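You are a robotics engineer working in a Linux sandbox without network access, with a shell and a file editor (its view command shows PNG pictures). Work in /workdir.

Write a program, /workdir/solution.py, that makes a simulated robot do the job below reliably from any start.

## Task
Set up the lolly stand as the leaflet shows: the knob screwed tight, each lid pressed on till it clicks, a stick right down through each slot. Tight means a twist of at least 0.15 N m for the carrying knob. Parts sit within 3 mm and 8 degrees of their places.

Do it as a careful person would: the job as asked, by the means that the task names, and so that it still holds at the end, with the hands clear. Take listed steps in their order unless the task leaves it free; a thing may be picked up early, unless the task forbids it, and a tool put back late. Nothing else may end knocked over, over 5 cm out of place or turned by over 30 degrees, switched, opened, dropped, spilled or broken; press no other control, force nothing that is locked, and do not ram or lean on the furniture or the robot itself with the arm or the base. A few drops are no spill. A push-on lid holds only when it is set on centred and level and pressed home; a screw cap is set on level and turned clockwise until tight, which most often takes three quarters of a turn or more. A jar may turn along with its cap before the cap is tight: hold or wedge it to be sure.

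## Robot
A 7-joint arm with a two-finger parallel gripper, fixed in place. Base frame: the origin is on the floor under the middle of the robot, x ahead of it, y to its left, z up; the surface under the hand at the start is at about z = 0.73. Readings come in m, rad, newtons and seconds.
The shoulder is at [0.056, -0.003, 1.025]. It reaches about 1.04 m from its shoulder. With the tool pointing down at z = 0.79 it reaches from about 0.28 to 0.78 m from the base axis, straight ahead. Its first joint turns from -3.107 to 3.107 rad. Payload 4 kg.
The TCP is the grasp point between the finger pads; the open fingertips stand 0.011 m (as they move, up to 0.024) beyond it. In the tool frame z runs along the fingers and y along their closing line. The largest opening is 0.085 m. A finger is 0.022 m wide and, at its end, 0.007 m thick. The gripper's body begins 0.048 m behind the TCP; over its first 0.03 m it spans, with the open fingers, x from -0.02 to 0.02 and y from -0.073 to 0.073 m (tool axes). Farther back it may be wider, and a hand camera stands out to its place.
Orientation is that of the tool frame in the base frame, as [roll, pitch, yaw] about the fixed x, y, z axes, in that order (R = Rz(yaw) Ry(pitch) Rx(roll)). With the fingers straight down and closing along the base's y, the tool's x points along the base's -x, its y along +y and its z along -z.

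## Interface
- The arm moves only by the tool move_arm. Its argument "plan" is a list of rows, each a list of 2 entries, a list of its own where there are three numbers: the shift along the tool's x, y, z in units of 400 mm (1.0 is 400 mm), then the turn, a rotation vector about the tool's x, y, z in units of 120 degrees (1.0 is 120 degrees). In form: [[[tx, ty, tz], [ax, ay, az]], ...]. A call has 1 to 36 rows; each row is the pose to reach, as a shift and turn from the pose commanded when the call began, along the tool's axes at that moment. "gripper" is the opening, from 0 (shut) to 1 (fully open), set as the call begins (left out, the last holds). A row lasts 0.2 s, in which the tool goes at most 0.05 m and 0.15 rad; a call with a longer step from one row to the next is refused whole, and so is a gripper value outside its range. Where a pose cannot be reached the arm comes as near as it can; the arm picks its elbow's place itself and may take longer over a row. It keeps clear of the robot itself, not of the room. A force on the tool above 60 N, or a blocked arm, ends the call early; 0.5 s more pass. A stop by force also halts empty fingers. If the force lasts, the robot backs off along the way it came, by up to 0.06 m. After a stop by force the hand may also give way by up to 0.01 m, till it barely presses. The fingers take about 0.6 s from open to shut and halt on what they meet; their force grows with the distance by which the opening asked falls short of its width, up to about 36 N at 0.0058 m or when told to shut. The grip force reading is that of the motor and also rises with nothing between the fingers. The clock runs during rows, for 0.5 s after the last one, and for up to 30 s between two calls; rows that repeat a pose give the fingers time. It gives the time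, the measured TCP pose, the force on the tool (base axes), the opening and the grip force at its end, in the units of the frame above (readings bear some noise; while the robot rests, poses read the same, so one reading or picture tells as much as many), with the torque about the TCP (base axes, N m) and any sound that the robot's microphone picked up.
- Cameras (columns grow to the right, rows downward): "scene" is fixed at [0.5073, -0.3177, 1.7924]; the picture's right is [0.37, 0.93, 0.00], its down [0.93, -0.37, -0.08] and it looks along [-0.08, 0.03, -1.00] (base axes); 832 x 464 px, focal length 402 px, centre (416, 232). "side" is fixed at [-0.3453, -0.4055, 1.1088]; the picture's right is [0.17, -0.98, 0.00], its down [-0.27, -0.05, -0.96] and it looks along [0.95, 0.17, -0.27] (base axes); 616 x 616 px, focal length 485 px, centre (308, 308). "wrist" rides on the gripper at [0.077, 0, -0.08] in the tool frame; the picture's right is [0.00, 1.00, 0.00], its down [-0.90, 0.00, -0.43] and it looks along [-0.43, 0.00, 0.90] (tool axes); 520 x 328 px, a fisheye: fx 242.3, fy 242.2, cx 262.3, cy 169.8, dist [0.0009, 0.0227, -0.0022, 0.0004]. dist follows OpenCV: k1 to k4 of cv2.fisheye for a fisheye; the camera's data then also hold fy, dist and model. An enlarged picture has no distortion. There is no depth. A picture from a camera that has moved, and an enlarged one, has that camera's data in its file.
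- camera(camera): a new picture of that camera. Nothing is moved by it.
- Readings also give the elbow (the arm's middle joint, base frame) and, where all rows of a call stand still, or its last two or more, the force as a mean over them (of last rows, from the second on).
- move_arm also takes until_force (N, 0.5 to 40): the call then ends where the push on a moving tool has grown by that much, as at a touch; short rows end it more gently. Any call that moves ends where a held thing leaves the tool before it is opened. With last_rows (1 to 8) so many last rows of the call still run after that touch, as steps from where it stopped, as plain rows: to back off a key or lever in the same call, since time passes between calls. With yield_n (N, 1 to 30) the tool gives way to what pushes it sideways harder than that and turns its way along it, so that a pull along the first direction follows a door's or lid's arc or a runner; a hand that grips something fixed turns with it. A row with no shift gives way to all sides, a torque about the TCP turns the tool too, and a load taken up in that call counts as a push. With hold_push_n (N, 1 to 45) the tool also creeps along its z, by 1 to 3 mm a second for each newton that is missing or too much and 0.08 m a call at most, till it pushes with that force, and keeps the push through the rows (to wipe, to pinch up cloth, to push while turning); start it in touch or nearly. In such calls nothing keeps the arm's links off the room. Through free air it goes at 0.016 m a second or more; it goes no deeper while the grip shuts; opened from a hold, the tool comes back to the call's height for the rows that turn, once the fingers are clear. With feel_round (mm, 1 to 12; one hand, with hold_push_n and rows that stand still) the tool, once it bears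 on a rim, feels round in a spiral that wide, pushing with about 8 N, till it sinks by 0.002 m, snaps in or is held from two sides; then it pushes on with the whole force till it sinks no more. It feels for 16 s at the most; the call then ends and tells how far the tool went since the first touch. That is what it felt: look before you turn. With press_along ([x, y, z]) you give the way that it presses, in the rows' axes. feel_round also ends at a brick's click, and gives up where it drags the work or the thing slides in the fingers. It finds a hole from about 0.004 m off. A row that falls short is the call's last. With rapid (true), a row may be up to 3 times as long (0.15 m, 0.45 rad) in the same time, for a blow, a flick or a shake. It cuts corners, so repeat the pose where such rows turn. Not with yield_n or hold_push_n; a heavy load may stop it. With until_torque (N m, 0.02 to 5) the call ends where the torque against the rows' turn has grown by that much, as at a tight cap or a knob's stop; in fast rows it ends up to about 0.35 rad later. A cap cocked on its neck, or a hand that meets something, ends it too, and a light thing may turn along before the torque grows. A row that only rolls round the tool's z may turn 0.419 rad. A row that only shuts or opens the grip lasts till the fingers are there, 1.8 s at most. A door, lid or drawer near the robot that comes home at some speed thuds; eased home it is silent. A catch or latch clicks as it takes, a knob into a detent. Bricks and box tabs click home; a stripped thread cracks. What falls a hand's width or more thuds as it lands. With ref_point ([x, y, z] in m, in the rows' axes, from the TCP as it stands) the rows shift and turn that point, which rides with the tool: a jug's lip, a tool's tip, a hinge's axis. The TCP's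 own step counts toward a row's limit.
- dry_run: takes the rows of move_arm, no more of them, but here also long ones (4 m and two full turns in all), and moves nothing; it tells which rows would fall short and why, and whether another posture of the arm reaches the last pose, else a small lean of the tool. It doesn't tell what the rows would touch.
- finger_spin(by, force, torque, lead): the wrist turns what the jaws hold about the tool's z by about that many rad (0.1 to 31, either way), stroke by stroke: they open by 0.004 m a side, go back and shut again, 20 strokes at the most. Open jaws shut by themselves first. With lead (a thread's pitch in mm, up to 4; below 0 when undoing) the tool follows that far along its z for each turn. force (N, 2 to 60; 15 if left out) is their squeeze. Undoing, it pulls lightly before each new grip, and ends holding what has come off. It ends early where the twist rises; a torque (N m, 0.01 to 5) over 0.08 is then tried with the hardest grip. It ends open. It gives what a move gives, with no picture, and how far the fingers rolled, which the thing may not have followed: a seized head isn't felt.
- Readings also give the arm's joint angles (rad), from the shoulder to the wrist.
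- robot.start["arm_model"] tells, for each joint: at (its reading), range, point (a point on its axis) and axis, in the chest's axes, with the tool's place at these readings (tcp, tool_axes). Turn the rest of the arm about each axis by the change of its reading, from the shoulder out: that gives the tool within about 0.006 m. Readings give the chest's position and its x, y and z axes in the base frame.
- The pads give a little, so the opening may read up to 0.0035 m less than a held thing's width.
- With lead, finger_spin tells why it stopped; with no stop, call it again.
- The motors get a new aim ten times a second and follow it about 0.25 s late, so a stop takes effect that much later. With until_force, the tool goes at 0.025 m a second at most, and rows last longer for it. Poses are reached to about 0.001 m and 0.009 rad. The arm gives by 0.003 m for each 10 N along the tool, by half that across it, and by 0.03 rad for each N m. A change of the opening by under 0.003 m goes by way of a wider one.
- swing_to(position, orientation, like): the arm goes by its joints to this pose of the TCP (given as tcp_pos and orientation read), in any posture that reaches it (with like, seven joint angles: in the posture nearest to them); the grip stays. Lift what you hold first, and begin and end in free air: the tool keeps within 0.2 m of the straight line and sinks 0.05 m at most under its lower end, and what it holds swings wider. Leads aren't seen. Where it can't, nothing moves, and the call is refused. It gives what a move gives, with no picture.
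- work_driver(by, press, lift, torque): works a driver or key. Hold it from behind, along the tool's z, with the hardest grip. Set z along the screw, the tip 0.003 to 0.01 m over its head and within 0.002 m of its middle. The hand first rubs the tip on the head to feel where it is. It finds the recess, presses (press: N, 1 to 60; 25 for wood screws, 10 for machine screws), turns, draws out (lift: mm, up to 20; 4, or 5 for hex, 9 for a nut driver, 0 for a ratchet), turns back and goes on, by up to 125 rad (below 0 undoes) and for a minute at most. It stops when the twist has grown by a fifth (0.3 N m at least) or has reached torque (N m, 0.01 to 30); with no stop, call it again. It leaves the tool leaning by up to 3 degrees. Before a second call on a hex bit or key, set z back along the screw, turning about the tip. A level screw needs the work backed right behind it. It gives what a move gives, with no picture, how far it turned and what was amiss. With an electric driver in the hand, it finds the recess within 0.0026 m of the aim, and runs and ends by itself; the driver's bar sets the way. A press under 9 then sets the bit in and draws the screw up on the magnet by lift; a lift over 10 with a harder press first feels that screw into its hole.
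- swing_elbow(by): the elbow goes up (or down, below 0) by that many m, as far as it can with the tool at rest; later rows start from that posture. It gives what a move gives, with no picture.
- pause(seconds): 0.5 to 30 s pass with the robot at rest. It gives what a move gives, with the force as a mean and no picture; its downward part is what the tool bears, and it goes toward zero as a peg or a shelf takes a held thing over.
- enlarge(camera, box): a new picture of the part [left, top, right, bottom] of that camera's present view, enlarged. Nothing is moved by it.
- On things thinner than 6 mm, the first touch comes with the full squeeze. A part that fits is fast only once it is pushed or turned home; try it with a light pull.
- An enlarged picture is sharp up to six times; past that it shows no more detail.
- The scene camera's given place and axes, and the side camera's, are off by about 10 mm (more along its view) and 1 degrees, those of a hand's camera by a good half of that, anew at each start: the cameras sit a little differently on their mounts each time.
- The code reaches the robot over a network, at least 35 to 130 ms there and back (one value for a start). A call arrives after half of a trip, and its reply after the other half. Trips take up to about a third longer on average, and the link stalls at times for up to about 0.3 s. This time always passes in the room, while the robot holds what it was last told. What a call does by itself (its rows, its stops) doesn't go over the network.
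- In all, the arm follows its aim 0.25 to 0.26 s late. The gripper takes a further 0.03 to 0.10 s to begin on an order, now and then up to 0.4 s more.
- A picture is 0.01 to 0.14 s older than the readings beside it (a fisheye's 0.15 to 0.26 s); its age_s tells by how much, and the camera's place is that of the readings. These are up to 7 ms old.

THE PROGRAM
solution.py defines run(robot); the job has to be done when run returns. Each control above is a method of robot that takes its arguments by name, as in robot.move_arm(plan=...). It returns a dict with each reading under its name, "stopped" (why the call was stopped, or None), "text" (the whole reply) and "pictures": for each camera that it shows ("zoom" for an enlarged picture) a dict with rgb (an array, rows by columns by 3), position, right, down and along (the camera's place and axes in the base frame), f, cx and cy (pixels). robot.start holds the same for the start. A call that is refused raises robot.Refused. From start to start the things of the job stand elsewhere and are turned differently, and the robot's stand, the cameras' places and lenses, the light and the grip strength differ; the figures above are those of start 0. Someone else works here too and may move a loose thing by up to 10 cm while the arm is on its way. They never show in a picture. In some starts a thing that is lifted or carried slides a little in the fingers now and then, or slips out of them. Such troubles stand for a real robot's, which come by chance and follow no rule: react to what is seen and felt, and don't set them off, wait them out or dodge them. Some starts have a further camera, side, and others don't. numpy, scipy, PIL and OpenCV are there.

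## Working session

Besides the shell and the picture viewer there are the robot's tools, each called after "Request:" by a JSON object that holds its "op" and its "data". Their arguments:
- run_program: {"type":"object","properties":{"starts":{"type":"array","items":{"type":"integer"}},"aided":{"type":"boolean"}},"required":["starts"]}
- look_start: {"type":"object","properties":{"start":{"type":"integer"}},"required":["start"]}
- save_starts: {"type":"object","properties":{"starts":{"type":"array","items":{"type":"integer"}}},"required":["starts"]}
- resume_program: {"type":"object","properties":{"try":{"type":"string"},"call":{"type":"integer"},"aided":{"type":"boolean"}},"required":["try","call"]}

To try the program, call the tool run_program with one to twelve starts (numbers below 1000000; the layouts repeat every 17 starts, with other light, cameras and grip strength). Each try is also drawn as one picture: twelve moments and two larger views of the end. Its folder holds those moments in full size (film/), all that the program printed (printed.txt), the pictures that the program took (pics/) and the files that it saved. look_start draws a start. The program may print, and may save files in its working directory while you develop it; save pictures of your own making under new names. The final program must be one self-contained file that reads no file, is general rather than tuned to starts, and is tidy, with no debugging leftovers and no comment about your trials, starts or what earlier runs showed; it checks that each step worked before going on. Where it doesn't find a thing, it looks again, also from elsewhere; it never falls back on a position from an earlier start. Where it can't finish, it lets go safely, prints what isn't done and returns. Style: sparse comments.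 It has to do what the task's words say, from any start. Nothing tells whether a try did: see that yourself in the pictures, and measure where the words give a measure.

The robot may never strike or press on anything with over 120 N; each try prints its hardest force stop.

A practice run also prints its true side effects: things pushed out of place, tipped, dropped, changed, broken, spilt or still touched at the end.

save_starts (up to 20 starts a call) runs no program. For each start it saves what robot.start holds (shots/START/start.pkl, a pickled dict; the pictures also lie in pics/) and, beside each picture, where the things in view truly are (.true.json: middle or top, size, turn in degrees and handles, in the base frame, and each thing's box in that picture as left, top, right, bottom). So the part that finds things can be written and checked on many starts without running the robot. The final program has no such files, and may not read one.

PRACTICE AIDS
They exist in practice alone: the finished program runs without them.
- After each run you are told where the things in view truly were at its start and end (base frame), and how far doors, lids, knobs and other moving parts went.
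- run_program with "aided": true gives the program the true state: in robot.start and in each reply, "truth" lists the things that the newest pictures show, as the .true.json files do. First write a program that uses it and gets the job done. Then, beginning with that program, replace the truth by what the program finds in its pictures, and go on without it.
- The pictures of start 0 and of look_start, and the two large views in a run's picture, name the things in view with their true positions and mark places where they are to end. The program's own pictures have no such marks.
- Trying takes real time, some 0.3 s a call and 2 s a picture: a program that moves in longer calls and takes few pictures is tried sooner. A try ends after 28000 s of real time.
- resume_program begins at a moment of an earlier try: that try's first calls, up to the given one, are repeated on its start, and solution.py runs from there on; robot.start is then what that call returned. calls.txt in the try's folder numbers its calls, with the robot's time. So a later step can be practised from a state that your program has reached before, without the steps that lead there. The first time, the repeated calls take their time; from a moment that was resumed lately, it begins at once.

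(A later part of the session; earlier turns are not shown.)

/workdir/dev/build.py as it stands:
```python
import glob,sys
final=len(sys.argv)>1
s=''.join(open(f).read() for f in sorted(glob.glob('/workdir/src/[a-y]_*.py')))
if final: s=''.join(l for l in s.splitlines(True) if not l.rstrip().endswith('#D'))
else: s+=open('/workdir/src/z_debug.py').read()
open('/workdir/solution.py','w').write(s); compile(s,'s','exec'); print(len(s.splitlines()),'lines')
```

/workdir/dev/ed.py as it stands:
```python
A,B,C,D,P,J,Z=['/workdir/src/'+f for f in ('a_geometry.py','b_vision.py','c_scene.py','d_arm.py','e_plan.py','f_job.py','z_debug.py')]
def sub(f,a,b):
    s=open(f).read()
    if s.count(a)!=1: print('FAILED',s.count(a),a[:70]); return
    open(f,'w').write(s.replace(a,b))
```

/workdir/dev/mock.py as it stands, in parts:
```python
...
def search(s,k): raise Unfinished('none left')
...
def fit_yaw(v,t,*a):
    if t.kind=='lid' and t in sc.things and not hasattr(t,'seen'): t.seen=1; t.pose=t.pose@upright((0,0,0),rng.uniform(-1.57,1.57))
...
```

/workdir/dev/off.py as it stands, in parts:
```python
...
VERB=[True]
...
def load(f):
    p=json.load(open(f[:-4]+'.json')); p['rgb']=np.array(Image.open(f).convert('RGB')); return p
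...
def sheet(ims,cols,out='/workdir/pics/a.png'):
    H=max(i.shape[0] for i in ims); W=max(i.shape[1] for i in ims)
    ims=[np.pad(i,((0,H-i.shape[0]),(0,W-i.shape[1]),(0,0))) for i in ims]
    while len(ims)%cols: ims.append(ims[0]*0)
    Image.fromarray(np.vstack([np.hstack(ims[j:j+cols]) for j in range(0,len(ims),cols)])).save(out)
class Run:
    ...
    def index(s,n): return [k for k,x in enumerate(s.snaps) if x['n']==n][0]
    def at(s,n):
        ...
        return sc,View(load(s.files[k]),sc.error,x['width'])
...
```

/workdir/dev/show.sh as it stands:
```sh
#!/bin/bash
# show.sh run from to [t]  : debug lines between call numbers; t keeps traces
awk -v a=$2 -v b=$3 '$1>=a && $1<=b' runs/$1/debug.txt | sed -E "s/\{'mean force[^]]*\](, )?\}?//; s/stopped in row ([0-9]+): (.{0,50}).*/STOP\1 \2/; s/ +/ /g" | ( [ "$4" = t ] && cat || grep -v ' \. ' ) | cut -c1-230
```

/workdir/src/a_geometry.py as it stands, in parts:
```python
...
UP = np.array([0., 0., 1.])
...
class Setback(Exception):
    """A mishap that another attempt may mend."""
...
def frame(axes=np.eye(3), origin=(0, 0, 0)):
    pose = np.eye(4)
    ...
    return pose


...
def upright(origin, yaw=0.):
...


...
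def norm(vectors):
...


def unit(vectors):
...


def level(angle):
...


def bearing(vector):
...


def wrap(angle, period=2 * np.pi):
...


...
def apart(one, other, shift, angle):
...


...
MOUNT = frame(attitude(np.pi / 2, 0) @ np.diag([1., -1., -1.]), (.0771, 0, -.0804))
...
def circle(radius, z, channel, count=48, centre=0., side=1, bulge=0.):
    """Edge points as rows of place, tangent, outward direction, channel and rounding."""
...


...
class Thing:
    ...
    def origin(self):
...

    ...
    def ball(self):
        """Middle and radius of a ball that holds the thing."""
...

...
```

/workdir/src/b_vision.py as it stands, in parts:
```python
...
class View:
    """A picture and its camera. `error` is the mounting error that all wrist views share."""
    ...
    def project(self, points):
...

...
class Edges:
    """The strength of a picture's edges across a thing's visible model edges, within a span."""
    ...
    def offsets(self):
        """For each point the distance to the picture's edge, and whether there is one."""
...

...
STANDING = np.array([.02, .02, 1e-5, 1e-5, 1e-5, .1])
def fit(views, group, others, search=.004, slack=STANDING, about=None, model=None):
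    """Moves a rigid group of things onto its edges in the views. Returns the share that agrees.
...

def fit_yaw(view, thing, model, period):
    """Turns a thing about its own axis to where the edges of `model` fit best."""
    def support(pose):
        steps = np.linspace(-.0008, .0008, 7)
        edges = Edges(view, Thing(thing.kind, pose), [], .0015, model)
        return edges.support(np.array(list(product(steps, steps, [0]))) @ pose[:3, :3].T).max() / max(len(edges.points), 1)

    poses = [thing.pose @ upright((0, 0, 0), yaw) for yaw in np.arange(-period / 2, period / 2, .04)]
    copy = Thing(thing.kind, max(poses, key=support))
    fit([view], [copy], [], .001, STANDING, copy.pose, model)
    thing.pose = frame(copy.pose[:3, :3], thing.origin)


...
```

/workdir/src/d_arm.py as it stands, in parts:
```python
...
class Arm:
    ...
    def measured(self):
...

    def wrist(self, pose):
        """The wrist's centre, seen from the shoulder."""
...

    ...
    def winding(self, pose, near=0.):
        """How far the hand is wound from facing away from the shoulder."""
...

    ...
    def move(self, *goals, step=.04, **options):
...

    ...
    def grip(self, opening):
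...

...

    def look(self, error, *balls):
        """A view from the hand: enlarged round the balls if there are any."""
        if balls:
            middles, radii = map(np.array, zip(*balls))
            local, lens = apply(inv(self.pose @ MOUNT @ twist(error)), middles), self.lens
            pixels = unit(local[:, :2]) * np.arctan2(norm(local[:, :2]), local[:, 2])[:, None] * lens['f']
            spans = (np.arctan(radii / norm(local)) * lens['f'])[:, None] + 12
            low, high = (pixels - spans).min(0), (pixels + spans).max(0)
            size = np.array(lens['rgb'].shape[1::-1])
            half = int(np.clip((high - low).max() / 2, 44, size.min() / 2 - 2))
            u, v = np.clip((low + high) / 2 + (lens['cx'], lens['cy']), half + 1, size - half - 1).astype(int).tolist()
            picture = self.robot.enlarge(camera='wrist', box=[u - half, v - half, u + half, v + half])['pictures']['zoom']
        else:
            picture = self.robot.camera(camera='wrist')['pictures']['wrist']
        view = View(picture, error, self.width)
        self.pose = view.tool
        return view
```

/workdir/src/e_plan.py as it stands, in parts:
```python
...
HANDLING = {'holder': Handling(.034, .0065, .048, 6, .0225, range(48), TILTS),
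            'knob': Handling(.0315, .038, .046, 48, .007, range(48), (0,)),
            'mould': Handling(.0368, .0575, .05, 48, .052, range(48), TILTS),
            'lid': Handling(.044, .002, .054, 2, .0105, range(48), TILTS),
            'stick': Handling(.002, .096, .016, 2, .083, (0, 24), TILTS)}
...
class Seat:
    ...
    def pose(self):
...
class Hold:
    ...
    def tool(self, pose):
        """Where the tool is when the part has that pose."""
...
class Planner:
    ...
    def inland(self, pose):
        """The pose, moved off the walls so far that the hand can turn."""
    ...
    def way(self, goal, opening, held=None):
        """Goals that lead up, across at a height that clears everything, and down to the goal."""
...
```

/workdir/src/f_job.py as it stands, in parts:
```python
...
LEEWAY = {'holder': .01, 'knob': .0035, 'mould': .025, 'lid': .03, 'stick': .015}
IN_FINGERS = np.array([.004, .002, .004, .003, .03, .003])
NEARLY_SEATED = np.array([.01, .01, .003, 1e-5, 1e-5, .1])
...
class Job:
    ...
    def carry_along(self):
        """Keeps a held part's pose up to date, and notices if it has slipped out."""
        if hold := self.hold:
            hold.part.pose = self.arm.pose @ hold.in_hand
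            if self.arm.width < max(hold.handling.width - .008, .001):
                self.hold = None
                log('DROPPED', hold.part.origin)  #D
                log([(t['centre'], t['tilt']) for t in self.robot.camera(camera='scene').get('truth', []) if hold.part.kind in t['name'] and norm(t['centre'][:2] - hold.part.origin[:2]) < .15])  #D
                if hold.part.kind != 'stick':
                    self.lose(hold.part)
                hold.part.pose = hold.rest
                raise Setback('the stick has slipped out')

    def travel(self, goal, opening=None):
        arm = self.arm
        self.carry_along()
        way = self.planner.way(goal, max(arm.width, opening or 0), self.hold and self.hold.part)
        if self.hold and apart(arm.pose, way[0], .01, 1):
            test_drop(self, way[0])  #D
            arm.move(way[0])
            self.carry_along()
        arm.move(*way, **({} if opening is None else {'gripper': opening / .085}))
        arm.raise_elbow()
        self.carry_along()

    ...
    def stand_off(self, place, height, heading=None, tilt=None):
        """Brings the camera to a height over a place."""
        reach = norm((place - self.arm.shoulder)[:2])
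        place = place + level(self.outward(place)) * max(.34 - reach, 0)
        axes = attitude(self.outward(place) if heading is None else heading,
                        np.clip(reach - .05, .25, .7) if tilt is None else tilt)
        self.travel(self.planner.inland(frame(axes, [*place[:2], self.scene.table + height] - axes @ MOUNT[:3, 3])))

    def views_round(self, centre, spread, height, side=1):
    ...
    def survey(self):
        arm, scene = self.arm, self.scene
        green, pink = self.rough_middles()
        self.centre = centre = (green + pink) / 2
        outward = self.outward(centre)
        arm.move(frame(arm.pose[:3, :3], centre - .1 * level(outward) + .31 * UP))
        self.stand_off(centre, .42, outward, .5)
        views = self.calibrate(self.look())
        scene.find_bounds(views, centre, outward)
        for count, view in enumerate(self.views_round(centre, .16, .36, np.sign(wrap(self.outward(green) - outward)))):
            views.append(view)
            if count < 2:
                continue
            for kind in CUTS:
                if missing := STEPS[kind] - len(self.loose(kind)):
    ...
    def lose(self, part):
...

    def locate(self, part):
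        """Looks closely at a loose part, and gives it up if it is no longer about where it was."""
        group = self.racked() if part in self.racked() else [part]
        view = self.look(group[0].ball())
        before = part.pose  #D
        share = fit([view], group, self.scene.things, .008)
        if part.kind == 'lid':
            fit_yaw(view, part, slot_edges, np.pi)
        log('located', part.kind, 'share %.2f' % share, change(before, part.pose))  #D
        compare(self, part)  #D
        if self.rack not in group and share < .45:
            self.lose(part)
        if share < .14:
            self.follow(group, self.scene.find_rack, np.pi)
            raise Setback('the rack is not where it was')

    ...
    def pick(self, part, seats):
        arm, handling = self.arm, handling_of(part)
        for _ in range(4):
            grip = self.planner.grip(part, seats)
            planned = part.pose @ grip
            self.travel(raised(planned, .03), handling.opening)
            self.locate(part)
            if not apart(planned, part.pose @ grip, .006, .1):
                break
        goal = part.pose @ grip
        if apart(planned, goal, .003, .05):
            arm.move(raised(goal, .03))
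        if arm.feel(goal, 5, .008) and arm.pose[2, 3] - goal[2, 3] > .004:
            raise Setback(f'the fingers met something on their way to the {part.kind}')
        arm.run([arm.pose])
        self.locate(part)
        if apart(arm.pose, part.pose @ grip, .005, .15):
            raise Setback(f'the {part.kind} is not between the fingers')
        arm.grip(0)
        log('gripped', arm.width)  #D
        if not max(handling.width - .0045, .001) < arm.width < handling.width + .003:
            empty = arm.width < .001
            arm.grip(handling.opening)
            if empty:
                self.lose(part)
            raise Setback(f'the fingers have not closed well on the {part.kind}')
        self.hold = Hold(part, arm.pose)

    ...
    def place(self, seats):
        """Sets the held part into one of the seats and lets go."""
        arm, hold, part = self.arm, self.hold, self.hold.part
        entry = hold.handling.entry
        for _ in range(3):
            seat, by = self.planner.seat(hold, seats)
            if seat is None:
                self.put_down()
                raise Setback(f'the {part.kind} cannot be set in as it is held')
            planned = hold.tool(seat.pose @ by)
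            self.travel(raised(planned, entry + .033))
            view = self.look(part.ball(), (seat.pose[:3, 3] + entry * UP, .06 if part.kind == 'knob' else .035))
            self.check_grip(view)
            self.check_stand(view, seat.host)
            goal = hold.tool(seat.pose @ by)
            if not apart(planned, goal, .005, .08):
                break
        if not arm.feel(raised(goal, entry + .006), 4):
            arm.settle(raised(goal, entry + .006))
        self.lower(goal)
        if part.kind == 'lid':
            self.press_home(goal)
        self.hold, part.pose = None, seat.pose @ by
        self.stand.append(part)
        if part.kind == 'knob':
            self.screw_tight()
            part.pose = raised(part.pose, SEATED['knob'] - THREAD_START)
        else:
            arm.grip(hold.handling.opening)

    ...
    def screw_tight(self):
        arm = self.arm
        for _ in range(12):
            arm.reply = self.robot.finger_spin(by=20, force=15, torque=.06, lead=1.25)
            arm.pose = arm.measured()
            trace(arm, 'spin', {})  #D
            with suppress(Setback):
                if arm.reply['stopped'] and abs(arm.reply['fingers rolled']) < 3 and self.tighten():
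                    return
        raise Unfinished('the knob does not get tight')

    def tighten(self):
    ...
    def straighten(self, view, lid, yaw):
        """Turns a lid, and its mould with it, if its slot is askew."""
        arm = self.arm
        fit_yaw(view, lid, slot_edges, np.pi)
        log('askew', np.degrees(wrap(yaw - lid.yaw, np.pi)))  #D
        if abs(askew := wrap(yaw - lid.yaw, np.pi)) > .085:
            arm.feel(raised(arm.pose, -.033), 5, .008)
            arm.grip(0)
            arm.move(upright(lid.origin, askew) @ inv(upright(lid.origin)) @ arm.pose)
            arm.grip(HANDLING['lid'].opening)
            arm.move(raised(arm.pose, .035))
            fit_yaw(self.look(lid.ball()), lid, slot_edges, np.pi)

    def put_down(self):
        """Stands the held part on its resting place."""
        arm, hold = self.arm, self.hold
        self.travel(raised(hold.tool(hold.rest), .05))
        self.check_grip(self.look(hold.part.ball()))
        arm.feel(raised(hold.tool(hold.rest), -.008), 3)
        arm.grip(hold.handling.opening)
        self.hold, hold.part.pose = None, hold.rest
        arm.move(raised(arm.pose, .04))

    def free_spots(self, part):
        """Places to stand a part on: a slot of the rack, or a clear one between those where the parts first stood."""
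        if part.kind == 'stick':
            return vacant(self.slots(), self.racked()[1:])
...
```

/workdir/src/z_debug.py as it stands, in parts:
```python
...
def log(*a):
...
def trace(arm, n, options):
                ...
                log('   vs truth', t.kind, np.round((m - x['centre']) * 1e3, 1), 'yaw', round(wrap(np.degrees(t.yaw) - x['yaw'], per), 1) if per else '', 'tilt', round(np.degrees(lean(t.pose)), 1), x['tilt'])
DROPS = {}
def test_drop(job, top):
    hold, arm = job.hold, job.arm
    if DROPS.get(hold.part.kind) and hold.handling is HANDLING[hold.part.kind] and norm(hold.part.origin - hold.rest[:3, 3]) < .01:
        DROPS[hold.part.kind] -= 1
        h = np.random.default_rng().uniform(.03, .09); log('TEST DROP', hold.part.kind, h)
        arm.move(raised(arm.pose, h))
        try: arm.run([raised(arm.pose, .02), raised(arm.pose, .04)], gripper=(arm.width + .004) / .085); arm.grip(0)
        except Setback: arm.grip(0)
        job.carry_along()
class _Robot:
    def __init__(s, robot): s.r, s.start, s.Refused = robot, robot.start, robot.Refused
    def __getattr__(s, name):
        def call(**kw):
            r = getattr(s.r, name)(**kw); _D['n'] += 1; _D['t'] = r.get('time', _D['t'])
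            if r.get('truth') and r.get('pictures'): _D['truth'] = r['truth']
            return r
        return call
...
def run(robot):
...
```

```bash
cd /workdir && dev/show.sh 015_start53 99 104 t; dev/show.sh 015_start53 123 140; echo; dev/show.sh 015_start56 200 220 t | cut -c1-150; dev/show.sh 015_start51 322 325 t | cut -c1-200
```

```text
 99 363.7 . 1 {} [ 0.4235 -0.0902 0.8095] d [ 2.5 -0.9 -0.3] F [-0.8, 0.3, -0.3] M 0.04 w 0.0498 j [-0.2 0.5 0. 2.1 -0. 0.5 0. ] 
100 363.7 located mould share 0.85 shift [-0.1 0.2 -0. ] turn [-0. 0. -0.]
100 363.7 vs truth mould [-1.1 0.9 0.6] yaw tilt 0.0 0
101 365.5 . 4 {'gripper': 0.0} [ 0.4235 -0.0902 0.8097] d [ 0.5 -0.6 -0.1] F [1.1, 0.3, -0.5] M -0.02 w 0.0366 j [-0.2 0.5 0. 2.1 -0. 0.5 0. ] 
101 365.5 gripped 0.0366
101 365.5 seat costs [0.2905 0.2909 0.3509 0.3576 0.2941]
102 367.6 . 6 {} [ 0.4213 -0.0904 0.9628] d [-1.7 -0.8 -1.5] F [-0.8, 0.5, -0.3] M 0.02 w 0.0366 j [-0.2 0.2 0.1 1.9 -0. 1. 0. ] 
103 369.8 . 13 {} [ 0.6482 -0.0302 0.9637] d [-50.4 -14.5 60.4] F [0.5, 0.1, -1.3] M -0.05 w 0.0002 j [-0.1 0.7 0. 1. -0. 1.4 0. ] STOP8 the held thing left the tool; the commanded pose i
103 369.8 SETBACK STOP8 the held thing left the tool; the commanded pose i
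103 369.8 DROPPED [ 0.6452 -0.0298 0.884 ]
104 369.8 [([0.573, -0.001, 0.776], 0)]
123 402.0 fallen mould 0.8981 [0.24836601307189543, 0.6518987341772152] [ 0.4575 -0.0767 0.7493]
123 402.0 grip mould [ 0.4942 -0.0714 0.7437] tilt -1.05 heading 0.1432 cost 2.4891
125 414.8 located mould share 0.62 shift [-0.1 1.5 0. ] turn [ 0. -0. -0.6]
125 414.8 vs truth mould [-0.7 1.2 0.3] yaw tilt 81.4 81
128 417.8 located mould share 0.54 shift [-0. 0. -0.] turn [-0. 0. -0.]
128 417.8 vs truth mould [-0.7 1.2 0.3] yaw tilt 81.4 81
129 419.5 gripped 0.0368
129 419.5 seat costs [1.9071 1.967 1.9358 1.9388 1.9149 2.117 2.0265 1.9612 2.0157 2.1288]
132 425.8 in hand mould [0.53 0.52 0.24 0.21] shift [-0.1 0.1 -1. ] turn [-0.5 0.2 -0. ]
132 425.8 vs truth mould [-1.3 -0.3 2.5] yaw tilt 0.2 1
135 432.4 grip mould [ 0.4212 -0.0463 0.7301] tilt 0 heading -0.1309 cost 0.3347
137 439.2 located mould share 0.91 shift [-0.5 -0.7 0. ] turn [-0. 0. 0.]
137 439.2 vs truth mould [-0.3 1.1 0.6] yaw tilt 0.0 0
140 442.2 located mould share 0.82 shift [-0.2 0.3 -0. ] turn [-0. 0. 0.]
140 442.2 vs truth mould [-0.6 1.3 0.6] yaw tilt 0.0 0

200 554.1 in hand lid [0.91 0.87 0.13 0.19] shift [ 0.1 -0.5 0.8] turn [ 0.3 -0.1 -0. ]
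200 554.1 stand share 0.57 shift [-1. 1.6 0. ] turn [ 0. -0. 0.]
200 554.1 host mould share 0.83 shift [-0.3 -0.3 -0. ] turn [ 0. -0. 0.]
200 554.1 vs truth mould [ 0.6 -0.1 0.5] yaw tilt 0.0 0
201 562.4 . 36 {'until_force': 4} [ 0.5947 -0.0373 0.8479] d [0.6 0.3 2.3] F [-0.1, 0.3, 1.1] M -0.03 w 0.0431 j [-0.2 0.7 -0.4 1.7 0.7 0.8 1.5] STOP3
202 563.5 . 8 {'until_force': 4} [ 0.5963 -0.0391 0.8472] d [ 2.2 -1.5 26.1] F [0.0, 0.2, 0.5] M 0.01 w 0.0431 j [-0.2 0.7 -0.4 1.7 0.8 0.8 1.6] STOP3
202 563.5 touch True [ 2.2367 -1.5351 18.0617]
203 565.0 . 16 {'until_force': 8} [ 0.596 -0.0386 0.8465] d [-0.3 0.5 28.4] F [-2.2, -0.9, 1.0] M 0.01 w 0.0431 j [-0.2 0.7 -0.4 1.7 0.8 0.8 1.6] STOP
203 565.0 press 8 [ 1.9367 -1.0351 17.3617]
204 567.0 . 20 {'until_force': 16} [ 0.5965 -0.0381 0.846 ] d [ 0.5 0.5 35.9] F [-2.1, 0.0, 3.1] M 0.08 w 0.0431 j [-0.2 0.7 -0.4 1.7 0.8 0.8 1.6] STO
204 567.0 press 16 [ 2.4367 -0.5351 16.8617]
205 569.9 . 25 {'until_force': 28} [ 0.5987 -0.0376 0.8443] d [ 2.2 0.5 46.2] F [-1.4, -0.2, 1.9] M 0.09 w 0.0431 j [-0.2 0.7 -0.4 1.7 0.8 0.7 1.5] ST
205 569.9 press 28 [ 4.6367 -0.0351 15.1617]
205 569.9 SETBACK the lid has not clicked
206 571.2 . 4 {} [ 0.5976 -0.038 0.8938] d [-1.1 -0.4 -1. ] F [-0.2, 0.5, 0.5] M 0.02 w 0.0431 j [-0.3 0.6 -0.5 1.7 0.7 0.8 1.6] 
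206 571.2 seat costs [ inf inf 1.3046 inf 4.4788 2.228 ]
207 573.9 . 10 {} [0.5714 0.0208 0.8737] d [-0.7 0.9 1.1] F [-0.4, -0.7, 0.7] M 0.01 w 0.0431 j [-0.3 0.6 -0.6 1.8 0.8 0.7 1.9] 
208 575.2 . elbow [ 0.0169 -0.0977 -0.0166] [0.5716 0.0209 0.8738] d [-0.5 1. 1.2] F [0.2, 0.1, 0.3] M 0.0 w 0.0431 j [-0.1 0.6 -0.3 1.8 0.6 0.6 2.1] 
209 575.2 in hand lid [0.98 0.98 0.14 0.14] shift [-0.7 -0.1 0.9] turn [-0.2 -0.4 0. ]
209 575.2 stand share 0.69 shift [ 2.2 -1.5 0. ] turn [ 0. -0. 0.3]
209 575.2 host mould share 0.78 shift [-0. 0.1 -0. ] turn [-0. -0. -0.]
209 575.2 vs truth mould [ 0.7 -1.1 0.5] yaw tilt 0.0 0
209 575.2 seat costs [2.3843 inf inf 2.9839 3.3476 3.7689]
210 578.3 . 3 {} [0.573 0.0211 0.8964] d [ 0.8 1. -1.1] F [-0.3, 0.3, -0.1] M 0.03 w 0.0431 j [-0.1 0.5 -0.4 1.8 0.6 0.7 2.1] 
211 586.0 . 36 {} [ 0.6005 -0.0446 0.8959] d [ 1.4 -0.4 -1.6] F [0.7, 0.1, 0.7] M 0.0 w 0.0423 j [ 0. 0.7 0.5 1.4 -0.7 1.2 -1.1] 
212 587.2 . 3 {} [ 0.6001 -0.045 0.8705] d [ 1. -0.8 -2.1] F [0.3, -0.7, -0.2] M 0.0 w 0.0423 j [ 0. 0.7 0.5 1.5 -0.7 1.1 -1.1] 
213 587.2 in hand lid [0.81 0.62 0.12 0.11] shift [-0.4 -2.4 5. ] turn [ 1.4 -0.4 -0. ]
213 587.2 SLID
213 587.2 stand share 0.57 shift [-0.3 1.7 0. ] turn [ 0. -0. -0.]
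213 587.2 host mould share 0.77 shift [-0.2 0.1 -0. ] turn [0. 0. 0.]
213 587.2 vs truth mould [0.5 0.2 0.5] yaw tilt 0.0 0
213 587.2 seat costs [ inf inf 1.1144 inf 1.832 1.4257]
214 589.8 . 3 {} [ 0.5987 -0.0444 0.9042] d [-1.8 1. 0.1] F [-0.1, 0.2, 0.0] M 0.01 w 0.0423 j [ 0. 0.7 0.5 1.4 -0.7 1.2 -1.2] 
215 593.3 . 15 {} [0.5773 0.0189 0.8685] d [-0.8 0.8 0.8] F [-0.1, 0.5, 0.0] M 0.0 w 0.0423 j [ 0.1 0.8 0.3 1.2 -0.3 1.4 -0.2] 
216 593.3 in hand lid [0.98 0.98 0.08 0.09] shift [ 1.8 -0.5 4.9] turn [ 0.8 1.8 -0. ]
216 593.3 SLID
216 593.3 stand share 0.67 shift [-1. -0.7 -0. ] turn [ 0. -0. -0.]
216 593.3 host mould share 0.66 shift [ 0. 0.1 -0. ] turn [0. 0. 0.]
216 593.3 vs truth mould [-0.5 0. 0.5] yaw tilt 0.0 0
217 596.6 . 8 {'until_force': 4} [0.5767 0.0178 0.8397] d [-0.7 0.4 -1.2] F [-0.5, -0.8, -0.5] M 0.01 w 0.0423 j [ 0.1 0.9 0.3 1.2 -0.3 1.3 -0.2] 
218 597.8 . 3 {} [0.5776 0.0184 0.8415] d [0.2 1. 0.6] F [-0.1, -0.2, -0.1] M -0.02 w 0.0423 j [ 0.1 0.9 0.3 1.2 -0.3 1.3 -0.2] 
219 599.0 . 3 {} [0.5781 0.0169 0.8408] d [ 0.7 -0.5 -0.1] F [0.2, 0.6, -0.4] M 0.0 w 0.0423 j [ 0.1 0.9 0.3 1.2 -0.3 1.3 -0.2] 
220 600.2 . 3 {} [0.5781 0.0178 0.8399] d [ 0.7 0.4 -1. ] F [0.4, -0.1, 0.0] M 0.01 w 0.0423 j [ 0.1 0.9 0.3 1.2 -0.3 1.3 -0.2] 
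322 756.0 located stick share 0.32 shift [-0. 0.3 -0. ] turn [ 0. 0. -0.]
322 756.0 vs truth stick [-0.7 0.5 0.5] yaw 0.3 tilt 0.0 0
323 757.9 . 4 {'gripper': 0.0} [ 0.4795 -0.5837 0.86 ] d [ 0.8 -0. -0.2] F [0.0, 1.4, 0.1] M 0.0 w 0.0019 j [-0.9 1. 0.2 0.9 -0.3 1. 0.5] 
323 757.9 gripped 0.0019
323 757.9 seat costs [0.3551 0.3569 0.5396 0.5432]
324 759.9 . 6 {} [ 0.479 -0.5834 0.992 ] d [ 0.3 0.3 -0.2] F [-0.7, 0.5, 0.3] M 0.01 w 0.0 j [-0.9 0.9 0.2 0.6 -0.3 1.4 0.4] STOP6 the held thing left the tool; the commanded pose i
324 759.9 SETBACK STOP6 the held thing left the tool; the commanded pose i
324 759.9 DROPPED [ 0.482 -0.5854 0.8703]
325 759.9 [([0.518, -0.532, 0.795], 0), ([0.5, -0.559, 0.795], 0), ([0.481, -0.586, 0.795], 1), ([0.427, -0.664, 0.795], 0)]
```

```bash
cd /workdir && dev/show.sh 015_start56 184 200 t | cut -c1-170; for f in runs/01[0-5]_*/debug.txt; do echo -n "$(echo $f | sed 's/runs.*start//; s/.debug.txt//') "; grep -m1 ' \. ' $f | sed -E 's/.*j (\[[^]]*\]).*/\1/; s/  */ /g' | tr '\n' ';'; done
```

```text
184 516.5 located lid share 0.92 shift [ 0.2 -0.2 0. ] turn [ 0. 0. 76.3]
184 516.5 grip lid [0.4925 0.352 0.7304] tilt -0.3 heading -1.8096 cost 1.4254
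185 522.2 . 14 {'gripper': 0.6352941176470588} [0.4911 0.3492 0.7848] d [-0.5 1. -1.1] F [0.0, 0.2, 0.3] M -0.01 w 0.0545 j [ 0.7 0.8 0.2 1.7 -0.7 0.5 -1.8] 
186 522.2 located lid share 0.94 shift [ 0.1 -0.2 0. ] turn [ 0. -0. -1.2]
187 524.6 . 5 {'until_force': 5} [0.4902 0.3484 0.7557] d [-1.4 0.3 -0.2] F [0.4, 0.0, -0.5] M 0.01 w 0.0545 j [ 0.6 0.8 0.1 1.7 -0.7 0.5 -1.8] 
188 525.4 . 1 {} [0.4903 0.3485 0.756 ] d [-1.3 0.4 0.1] F [-0.1, -0.7, -0.8] M -0.03 w 0.0545 j [ 0.6 0.8 0.1 1.7 -0.7 0.5 -1.8] 
189 525.4 located lid share 0.96 shift [ 0.2 0.1 -0. ] turn [ 0. -0. 0.5]
190 528.0 . 4 {'gripper': 0.0} [0.4904 0.3485 0.756 ] d [-0.5 0. -0.1] F [0.4, 0.4, -0.3] M 0.0 w 0.0441 j [ 0.6 0.8 0.1 1.7 -0.7 0.5 -1.8] 
190 528.0 gripped 0.0441
190 528.0 seat costs [ inf inf 0.5549 inf 0.932 inf]
191 529.8 . 5 {} [0.4903 0.3513 0.8739] d [-0.6 2.8 1.3] F [-0.3, -1.3, -1.1] M 0.02 w 0.0441 j [ 0.8 0.6 0.3 1.7 -0.6 0.7 -2. ] 
192 533.4 . 15 {} [0.5789 0.0178 0.8765] d [0.1 1. 3.9] F [0.1, 0.8, -0.1] M 0.01 w 0.0431 j [-0. 0.9 -0. 1.1 -0. 1.5 -0.2] 
193 533.4 in hand lid [0.98 0.98 0.1 0.13] shift [0.2 0.2 0.8] turn [0.1 0.3 0. ]
193 533.4 stand share 0.77 shift [-0.2 0.5 0. ] turn [-0. -0. -0.1]
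193 533.4 host mould share 0.62 shift [-0.5 -0. -0. ] turn [-0. -0. -0.]
193 533.4 vs truth mould [-0.7 -0.1 0.5] yaw tilt 0.0 0
193 533.4 seat costs [ inf inf 1.2972 inf 6.0193 2.553 ]
194 536.2 . 3 {} [0.579 0.0185 0.8974] d [ 0.2 0.8 -0.1] F [-0.5, 0.9, 0.0] M 0.02 w 0.0431 j [-0. 0.8 -0. 1.1 -0. 1.5 -0.2] 
195 542.2 . 27 {} [0.5701 0.0188 0.8692] d [-0.7 -0.7 -3.4] F [-0.1, 0.6, -0.6] M 0.01 w 0.0431 j [-0.3 0.6 -0.6 1.8 0.8 0.7 1.9] 
196 542.2 in hand lid [0.98 0.98 0.13 0.16] shift [-0.6 -0.1 1. ] turn [-0.3 -0.6 -0. ]
196 542.2 stand share 0.57 shift [ 2.2 -1. 0. ] turn [ 0. -0. -0.1]
196 542.2 host mould share 0.74 shift [ 0.1 -0.2 0. ] turn [ 0. -0. -0.]
196 542.2 vs truth mould [ 1.6 -1.3 0.5] yaw tilt 0.0 0
196 542.2 seat costs [2.8548 inf inf 2.9838 3.0339 3.4348]
197 545.1 . 3 {} [0.5701 0.0181 0.8981] d [-0.4 -0.4 0.6] F [-0.6, -0.1, -0.1] M -0.02 w 0.0431 j [-0.3 0.6 -0.6 1.8 0.7 0.8 2. ] 
198 552.9 . 36 {} [ 0.5973 -0.0436 0.8981] d [-0.6 0.6 0.6] F [0.0, 0.0, -0.8] M 0.02 w 0.0431 j [-0.1 0.7 0.3 1.4 -0.5 1.1 -1.3] 
199 554.1 . 3 {} [ 0.5974 -0.0448 0.874 ] d [-0.5 -0.6 1.4] F [-0.1, -0.8, -0.4] M 0.02 w 0.0431 j [-0.1 0.7 0.3 1.5 -0.5 1.1 -1.2] 
200 554.1 in hand lid [0.91 0.87 0.13 0.19] shift [ 0.1 -0.5 0.8] turn [ 0.3 -0.1 -0. ]
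200 554.1 stand share 0.57 shift [-1. 1.6 0. ] turn [ 0. -0. 0.]
200 554.1 host mould share 0.83 shift [-0.3 -0.3 -0. ] turn [ 0. -0. 0.]
200 554.1 vs truth mould [ 0.6 -0.1 0.5] yaw tilt 0.0 0
18 [-0.1 0.4 -0.1 1.4 0. 1.4 -1.4];23 [ 0.6 0.5 0.2 1.2 -0.1 1.5 2.8];18 [-0.1 0.4 -0.1 1.4 0. 1.4 -1.5];23 [ 0.6 0.5 0.3 1.2 -0.1 1.5 2.8];18 18 34 [-0.8 0.3 -0.2 1.5 0.1 1.3 -2.6];35 [ 0.7 0.3 0.8 1.6 -0.3 1.3 -1.4];36 [ 0.7 0.2 0.7 1.6 -0.2 1.3 -1.4];37 [-0.5 0.4 -1.1 1.6 0.4 1.4 2.5];38 [ 0.5 0.2 0.7 1.7 -0.2 1.3 -2.9];39 [ 0.4 0.2 0.6 1.7 -0.1 1.3 -3. ];40 [ 0. 0.7 -0.9 1.2 0.5 1.5 2.3];41 [ 0. 0.3 -0.5 1.5 0.2 1.3 2.6];42 [ 0.6 0.2 0.4 1.7 -0.1 1.3 3. ];43 [ 0.3 0.4 0.1 1.4 -0. 1.4 2.9];44 [ 0.1 0.1 0.2 1.7 -0. 1.3 -3.1];45 [-0.1 0.3 -0.2 1.5 0. 1.4 1.4];46 [ 2.2 -0.4 2.6 1.4 0.2 1.4 -1. ];47 [ 0.4 0.5 -0. 1.2 0. 1.4 2.7];48 [ 0.1 0.2 -0. 1.7 0. 1.3 3. ];49 [-0.2 0.3 -0.4 1.5 0.1 1.4 1.3];50 [-0.6 0.1 -0.5 1.7 0.1 1.3 1.5];51 [-0.8 0.3 -0.2 1.6 0.1 1.3 -2.6];52 [ 0.6 0.7 1.5 1.4 -0.7 1.6 -2.4];53 [ 0.2 0.2 0.3 1.7 -0.1 1.3 -3.1];54 [-0.4 0.3 -0.8 1.6 0.2 1.3 2.7];55 [ 0.4 0.3 0.6 1.6 -0.2 1.3 -2.9];56 [ 2.6 -0.3 2.5 1.6 0.2 1.4 -1.6];57 [ 2.9 -0.7 1.8 1.3 0.7 1.6 2.1];
```

```bash
cd /workdir && cat > dev/t20.py <<'E'
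exec(open('dev/off.py').read())
VERB[0]=False
R=Run('015_start56'); ims=[]
for n in (184,186,189,193,196,200,213,216):
    sc,v=R.at(n); b=sc.held or min([t for t in sc.things if t.kind=='lid'],key=lambda t:norm(t.origin[:2]-v.tool[:2,3]))
    y0=b.yaw
    def support(pose):
        steps = np.linspace(-.0008, .0008, 7)
        e = Edges(v, Thing('lid', pose), [], .0015, slot_edges)
        return e.support(np.array(list(product(steps, steps, [0]))) @ pose[:3, :3].T).max() / max(len(e.points), 1)
    ys=np.radians(np.arange(-90,90,3)); s=np.array([support(b.pose@upright((0,0,0),y)) for y in ys]); k=s.argmax(); k2=max(range(60),key=lambda j:s[j]*(abs(wrap(ys[j]-ys[k],np.pi))>.5))
    print(n,'best',np.degrees(ys[k]).round(),s[k].round(2),'second',np.degrees(ys[k2]).round(),s[k2].round(2),'in tool',np.degrees(bearing((inv(v.tool)@b.pose@upright((0,0,0),ys[k]))[:3,0])).round())
    c=v.project(b.origin+.02*UP); r=.02/norm(b.origin-v.eye)*v.focal[0]; M=np.array([[100/r,0,100-c[0]*100/r],[0,100/r,100-c[1]*100/r]])
    im=cv2.warpAffine(v.raw,M,(200,200),flags=cv2.INTER_CUBIC); im2=im.copy()
    e=Edges(v,Thing('lid',b.pose@upright((0,0,0),ys[k])),[],.0015,slot_edges)
    for p in v.project(e.points): cv2.circle(im2,tuple((M@[*p,1]).astype(int)),1,(0,0,255),-1)
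    ims.append(np.vstack([im,im2]))
sheet(ims,8)
E
python dev/t20.py
```

```text
184 best 75.0 0.67 second -15.0 0.48 in tool -134.0
186 best -3.0 0.67 second -90.0 0.43 in tool -177.0
189 best 0.0 0.62 second -90.0 0.56 in tool 180.0
193 best 15.0 0.67 second -87.0 0.6 in tool 164.0
196 best 84.0 0.73 second -3.0 0.73 in tool 80.0
200 best -81.0 0.69 second 0.0 0.57 in tool -15.0
213 best 24.0 0.37 second -33.0 0.34 in tool -118.0
216 best 0.0 0.74 second 81.0 0.7 in tool 165.0
```

View /workdir/pics/a.png

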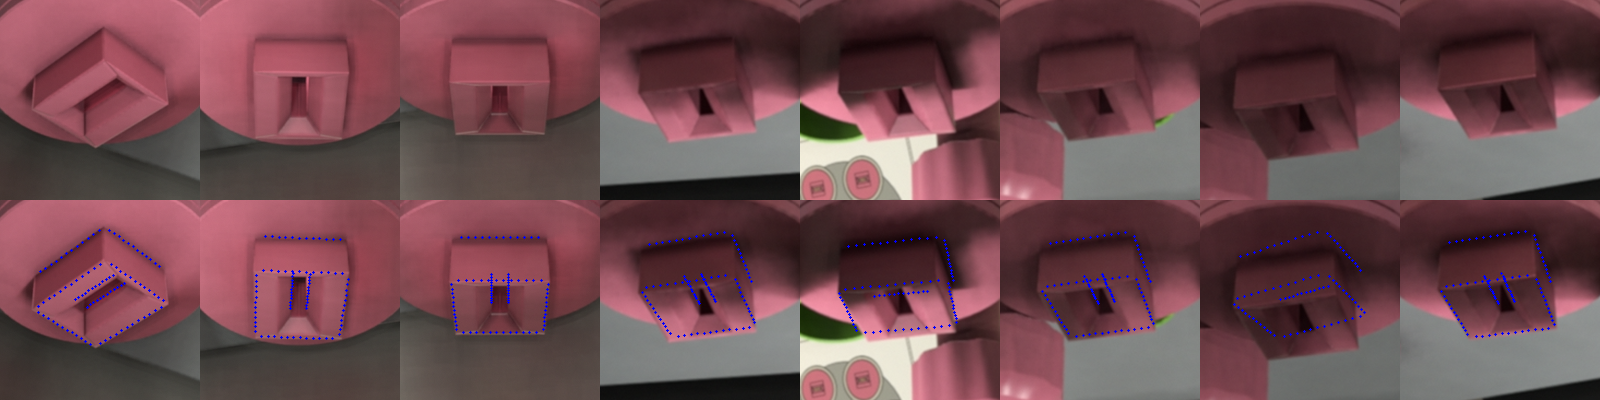

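```bash
cd /workdir && cat > dev/t21.py <<'E'
exec(open('dev/off.py').read())
VERB[0]=False
def lines(R,pat): return [int(l.split()[0]) for l in open(R.d+'/debug.txt') if re.search(pat,l)]
out=[]
for name in sys.argv[2:]:
    R=Run(name); seq={}
    for n in lines(R,'located lid share 0.[89]'):
        sc,v=R.at(n); b=min([t for t in sc.things if t.kind=='lid'],key=lambda t:norm(t.origin[:2]-v.tool[:2,3])); i=sc.things.index(b)
        fit([v],[b],sc.things,.008); fit_yaw(v,b,slot_edges,np.pi)
        crop=View.__new__(View); crop.__dict__=dict(v.__dict__); 
        seq.setdefault(tuple(np.round(b.origin[:2]*50)),[]).append((name,n,b.pose))
    out+=list(seq.values())
pickle.dump(out,open(sys.argv[1],'wb'))
E
(python dev/t21.py /tmp/l1.pkl 015_start{46,47,48,49,50} & python dev/t21.py /tmp/l2.pkl 015_start{51,52,53,54,55,56}; wait)
cat > dev/t22.py <<'E'
exec(open('dev/off.py').read())
VERB[0]=False
S=pickle.load(open('/tmp/l1.pkl','rb'))+pickle.load(open('/tmp/l2.pkl','rb')); runs={}; rows=[]
def scores(v,pose):
    c=Thing('lid',pose); steps = np.linspace(-.0008, .0008, 7)
    e=Edges(v,c,[],.0015,slot_edges); s=e.support(np.array(list(product(steps, steps, [0]))) @ pose[:3, :3].T).max()/len(e.points)
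    fit([v],[c],[],.001,STANDING,c.pose,slot_edges)
    e=Edges(v,c,[],.001,slot_edges); o,f=e.offsets()
    return s,(f&(abs(o)<.0003)).mean(),(f*np.exp(-(o/.0003)**2)).mean()
for q in S:
    y=[bearing(p[:3,0]) for _,_,p in q]; ref=np.angle(np.mean(np.exp(2j*np.array(y))))/2
    if max(abs(wrap(np.array(y)-ref,np.pi)))>.2: print('disagree',q[0][:2],np.degrees(y).round())
    for name,n,p in q:
        R=runs.setdefault(name,None) or Run(name); runs[name]=R; sc,v=R.at(n)
        a,b=scores(v,p),scores(v,p@upright((0,0,0),np.pi/2)); rows.append(np.subtract(a,b))
rows=np.array(rows); print(len(rows)); 
for k in range(3): print(np.sort(rows[:,k])[:14].round(2),np.median(rows[:,k]).round(2))
E
python dev/t22.py
```

```text
195
[0.06 0.06 0.07 0.09 0.1  0.1  0.1  0.1  0.11 0.12 0.13 0.13 0.14 0.14] 0.28
[-0.11 -0.07 -0.06 -0.06 -0.04 -0.03 -0.02 -0.01 -0.01  0.    0.    0.    0.01  0.01] 0.21
[-0.15 -0.12 -0.06 -0.02 -0.02 -0.01 -0.01 -0.01 -0.    0.    0.    0.    0.    0.01] 0.19
```

```bash
cd /workdir && python - <<'E'
exec(open('dev/ed.py').read())
sub(B,'''def fit_yaw(view, thing, model, period):
    """Turns a thing about its own axis to where the edges of `model` fit best."""''','''def fit_yaw(view, thing, model, span):
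    """Turns a thing about its own axis, within a span, to where the edges of `model` fit best."""''')
sub(B,"np.arange(-period / 2, period / 2, .04)","np.arange(-span / 2, span / 2, .04)")
sub(J,'''    def locate(self, part):''','''    def locate(self, part, span=np.pi):''')
sub(J,'''            fit_yaw(view, part, slot_edges, np.pi)
        log('located\'''','''            fit_yaw(view, part, slot_edges, span)
        log('located\'''')
sub(J,'''        arm.run([arm.pose])
        self.locate(part)
''','''        arm.run([arm.pose])
        self.locate(part, LID_PLAY)
''')
sub(J,'''            fit_yaw(view, part, slot_edges, np.pi)
        hold.in_hand''','''            fit_yaw(view, part, slot_edges, LID_PLAY)
        hold.in_hand''')
sub(J,"        fit_yaw(view, lid, slot_edges, np.pi)\n","        fit_yaw(view, lid, slot_edges, LID_PLAY)\n")
sub(J,"fit_yaw(self.look(lid.ball()), lid, slot_edges, np.pi)","fit_yaw(self.look(lid.ball()), lid, slot_edges, LID_PLAY)")
sub(J,'''IN_FINGERS =''','''# The span within which a lid may roll between the fingers.
LID_PLAY = 1.2
IN_FINGERS =''')
sub(J,'''            if not apart(planned, part.pose @ grip, .006, .1):
                break
''','''            if not apart(planned, part.pose @ grip, .006, .1):
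                break
        else:
            raise Setback(f'the {part.kind} does not keep still')
''')
sub(J,'''            if not apart(planned, goal, .005, .08):
                break
''','''            if not apart(planned, goal, .005, .08):
                break
        else:
            raise Setback(f'the {part.kind} does not keep still in the fingers')
''')
sub(J,'''                self.hold = None
                log('DROPPED', hold.part.origin)  #D
                log([(t['centre'], t['tilt']) for t in self.robot.camera(camera='scene').get('truth', []) if hold.part.kind in t['name'] and norm(t['centre'][:2] - hold.part.origin[:2]) < .15])  #D
                if hold.part.kind != 'stick':
                    self.lose(hold.part)
                hold.part.pose = hold.rest
''','''                self.hold, hold.part.pose = None, hold.rest
                log('DROPPED', hold.part.origin, [(t['centre'], t['tilt']) for t in self.robot.camera(camera='scene').get('truth', []) if hold.part.kind in t['name'] and (t['tilt'] > 5 or norm(t['centre'][:2] - hold.part.origin[:2]) < .025)])  #D
                # A stick mostly falls back into its slot.
                if hold.part.kind != 'stick':
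                    self.lose(hold.part)
''')
sub(J,"test_drop(self, way[0])  #D","test_drop(self, way)  #D")
sub(J,'''        self.travel(self.planner.inland(frame(axes, [*place[:2], self.scene.table + height] - axes @ MOUNT[:3, 3])))
''','''        with suppress(Setback):
            self.travel(self.planner.inland(frame(axes, [*place[:2], self.scene.table + height] - axes @ MOUNT[:3, 3])))
        if self.arm.pose[2, 3] > self.scene.table + .22:
            self.arm.face_forward()
''')
sub(J,'''        arm.move(frame(arm.pose[:3, :3], centre - .1 * level(outward) + .31 * UP))
''','''        arm.face_forward()
        with suppress(Setback):
            arm.move(frame(arm.pose[:3, :3], centre - .1 * level(outward) + .31 * UP))
''')
sub(D,'''    def look(self, error, *balls):''','''    def face_forward(self):
        """Swings the shoulder round if the arm reaches backward over it, where its first joint soon runs out."""
        joints, ahead = self.reply['joint angles'], bearing(self.wrist(self.pose))
        if abs(joints[0] - ahead) > 1.6:
            like = [float(ahead), .3, 0, joints[3], 0, 1.3, float(self.winding(self.pose, joints[6]))]
            with suppress(self.robot.Refused):
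                self.reply = self.robot.swing_to(position=self.reply['tcp_pos'], orientation=self.reply['orientation'], like=like)
                self.pose = self.measured()
            trace(self, 'swing', like)  #D

    def look(self, error, *balls):''')
s=open(Z).read(); a=s.index("DROPS = {"); b=s.index("class _Robot:")
s=s[:a]+'''DROPS = {}
def test_drop(job, way):
    hold, arm = job.hold, job.arm
    if DROPS.get(hold.part.kind) and hold.handling is HANDLING[hold.part.kind] and norm(hold.part.origin - hold.rest[:3, 3]) < .01:
        DROPS[hold.part.kind] -= 1
        way_ = unit(way[-2][:3, 3] - way[0][:3, 3]); h = np.random.default_rng().uniform(0, .04); log('TEST DROP', hold.part.kind, h)
        arm.move(way[0], frame(origin=way_ * h) @ way[0])
        try: arm.run([frame(origin=way_ * .04 * k) @ arm.pose for k in (1, 2)], gripper=(arm.width + .004) / .085); arm.grip(0)
        except Setback: arm.grip(0)
        job.carry_along()
'''+s[b:]
open(Z,'w').write(s)
E
sed -i "s/^DROPS = .*/DROPS = {'holder': 1, 'knob': 2, 'mould': 2, 'lid': 3, 'stick': 3}/" src/z_debug.py; python dev/build.py; python -c "
import pickle;d=pickle.load(open('/workdir/shots/0/start.pkl','rb'));print(type(d['tcp_pos']),type(d['orientation']),type(d['joint angles']))"
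```

```text
1586 lines
<class 'list'> <class 'list'> <class 'list'>
```

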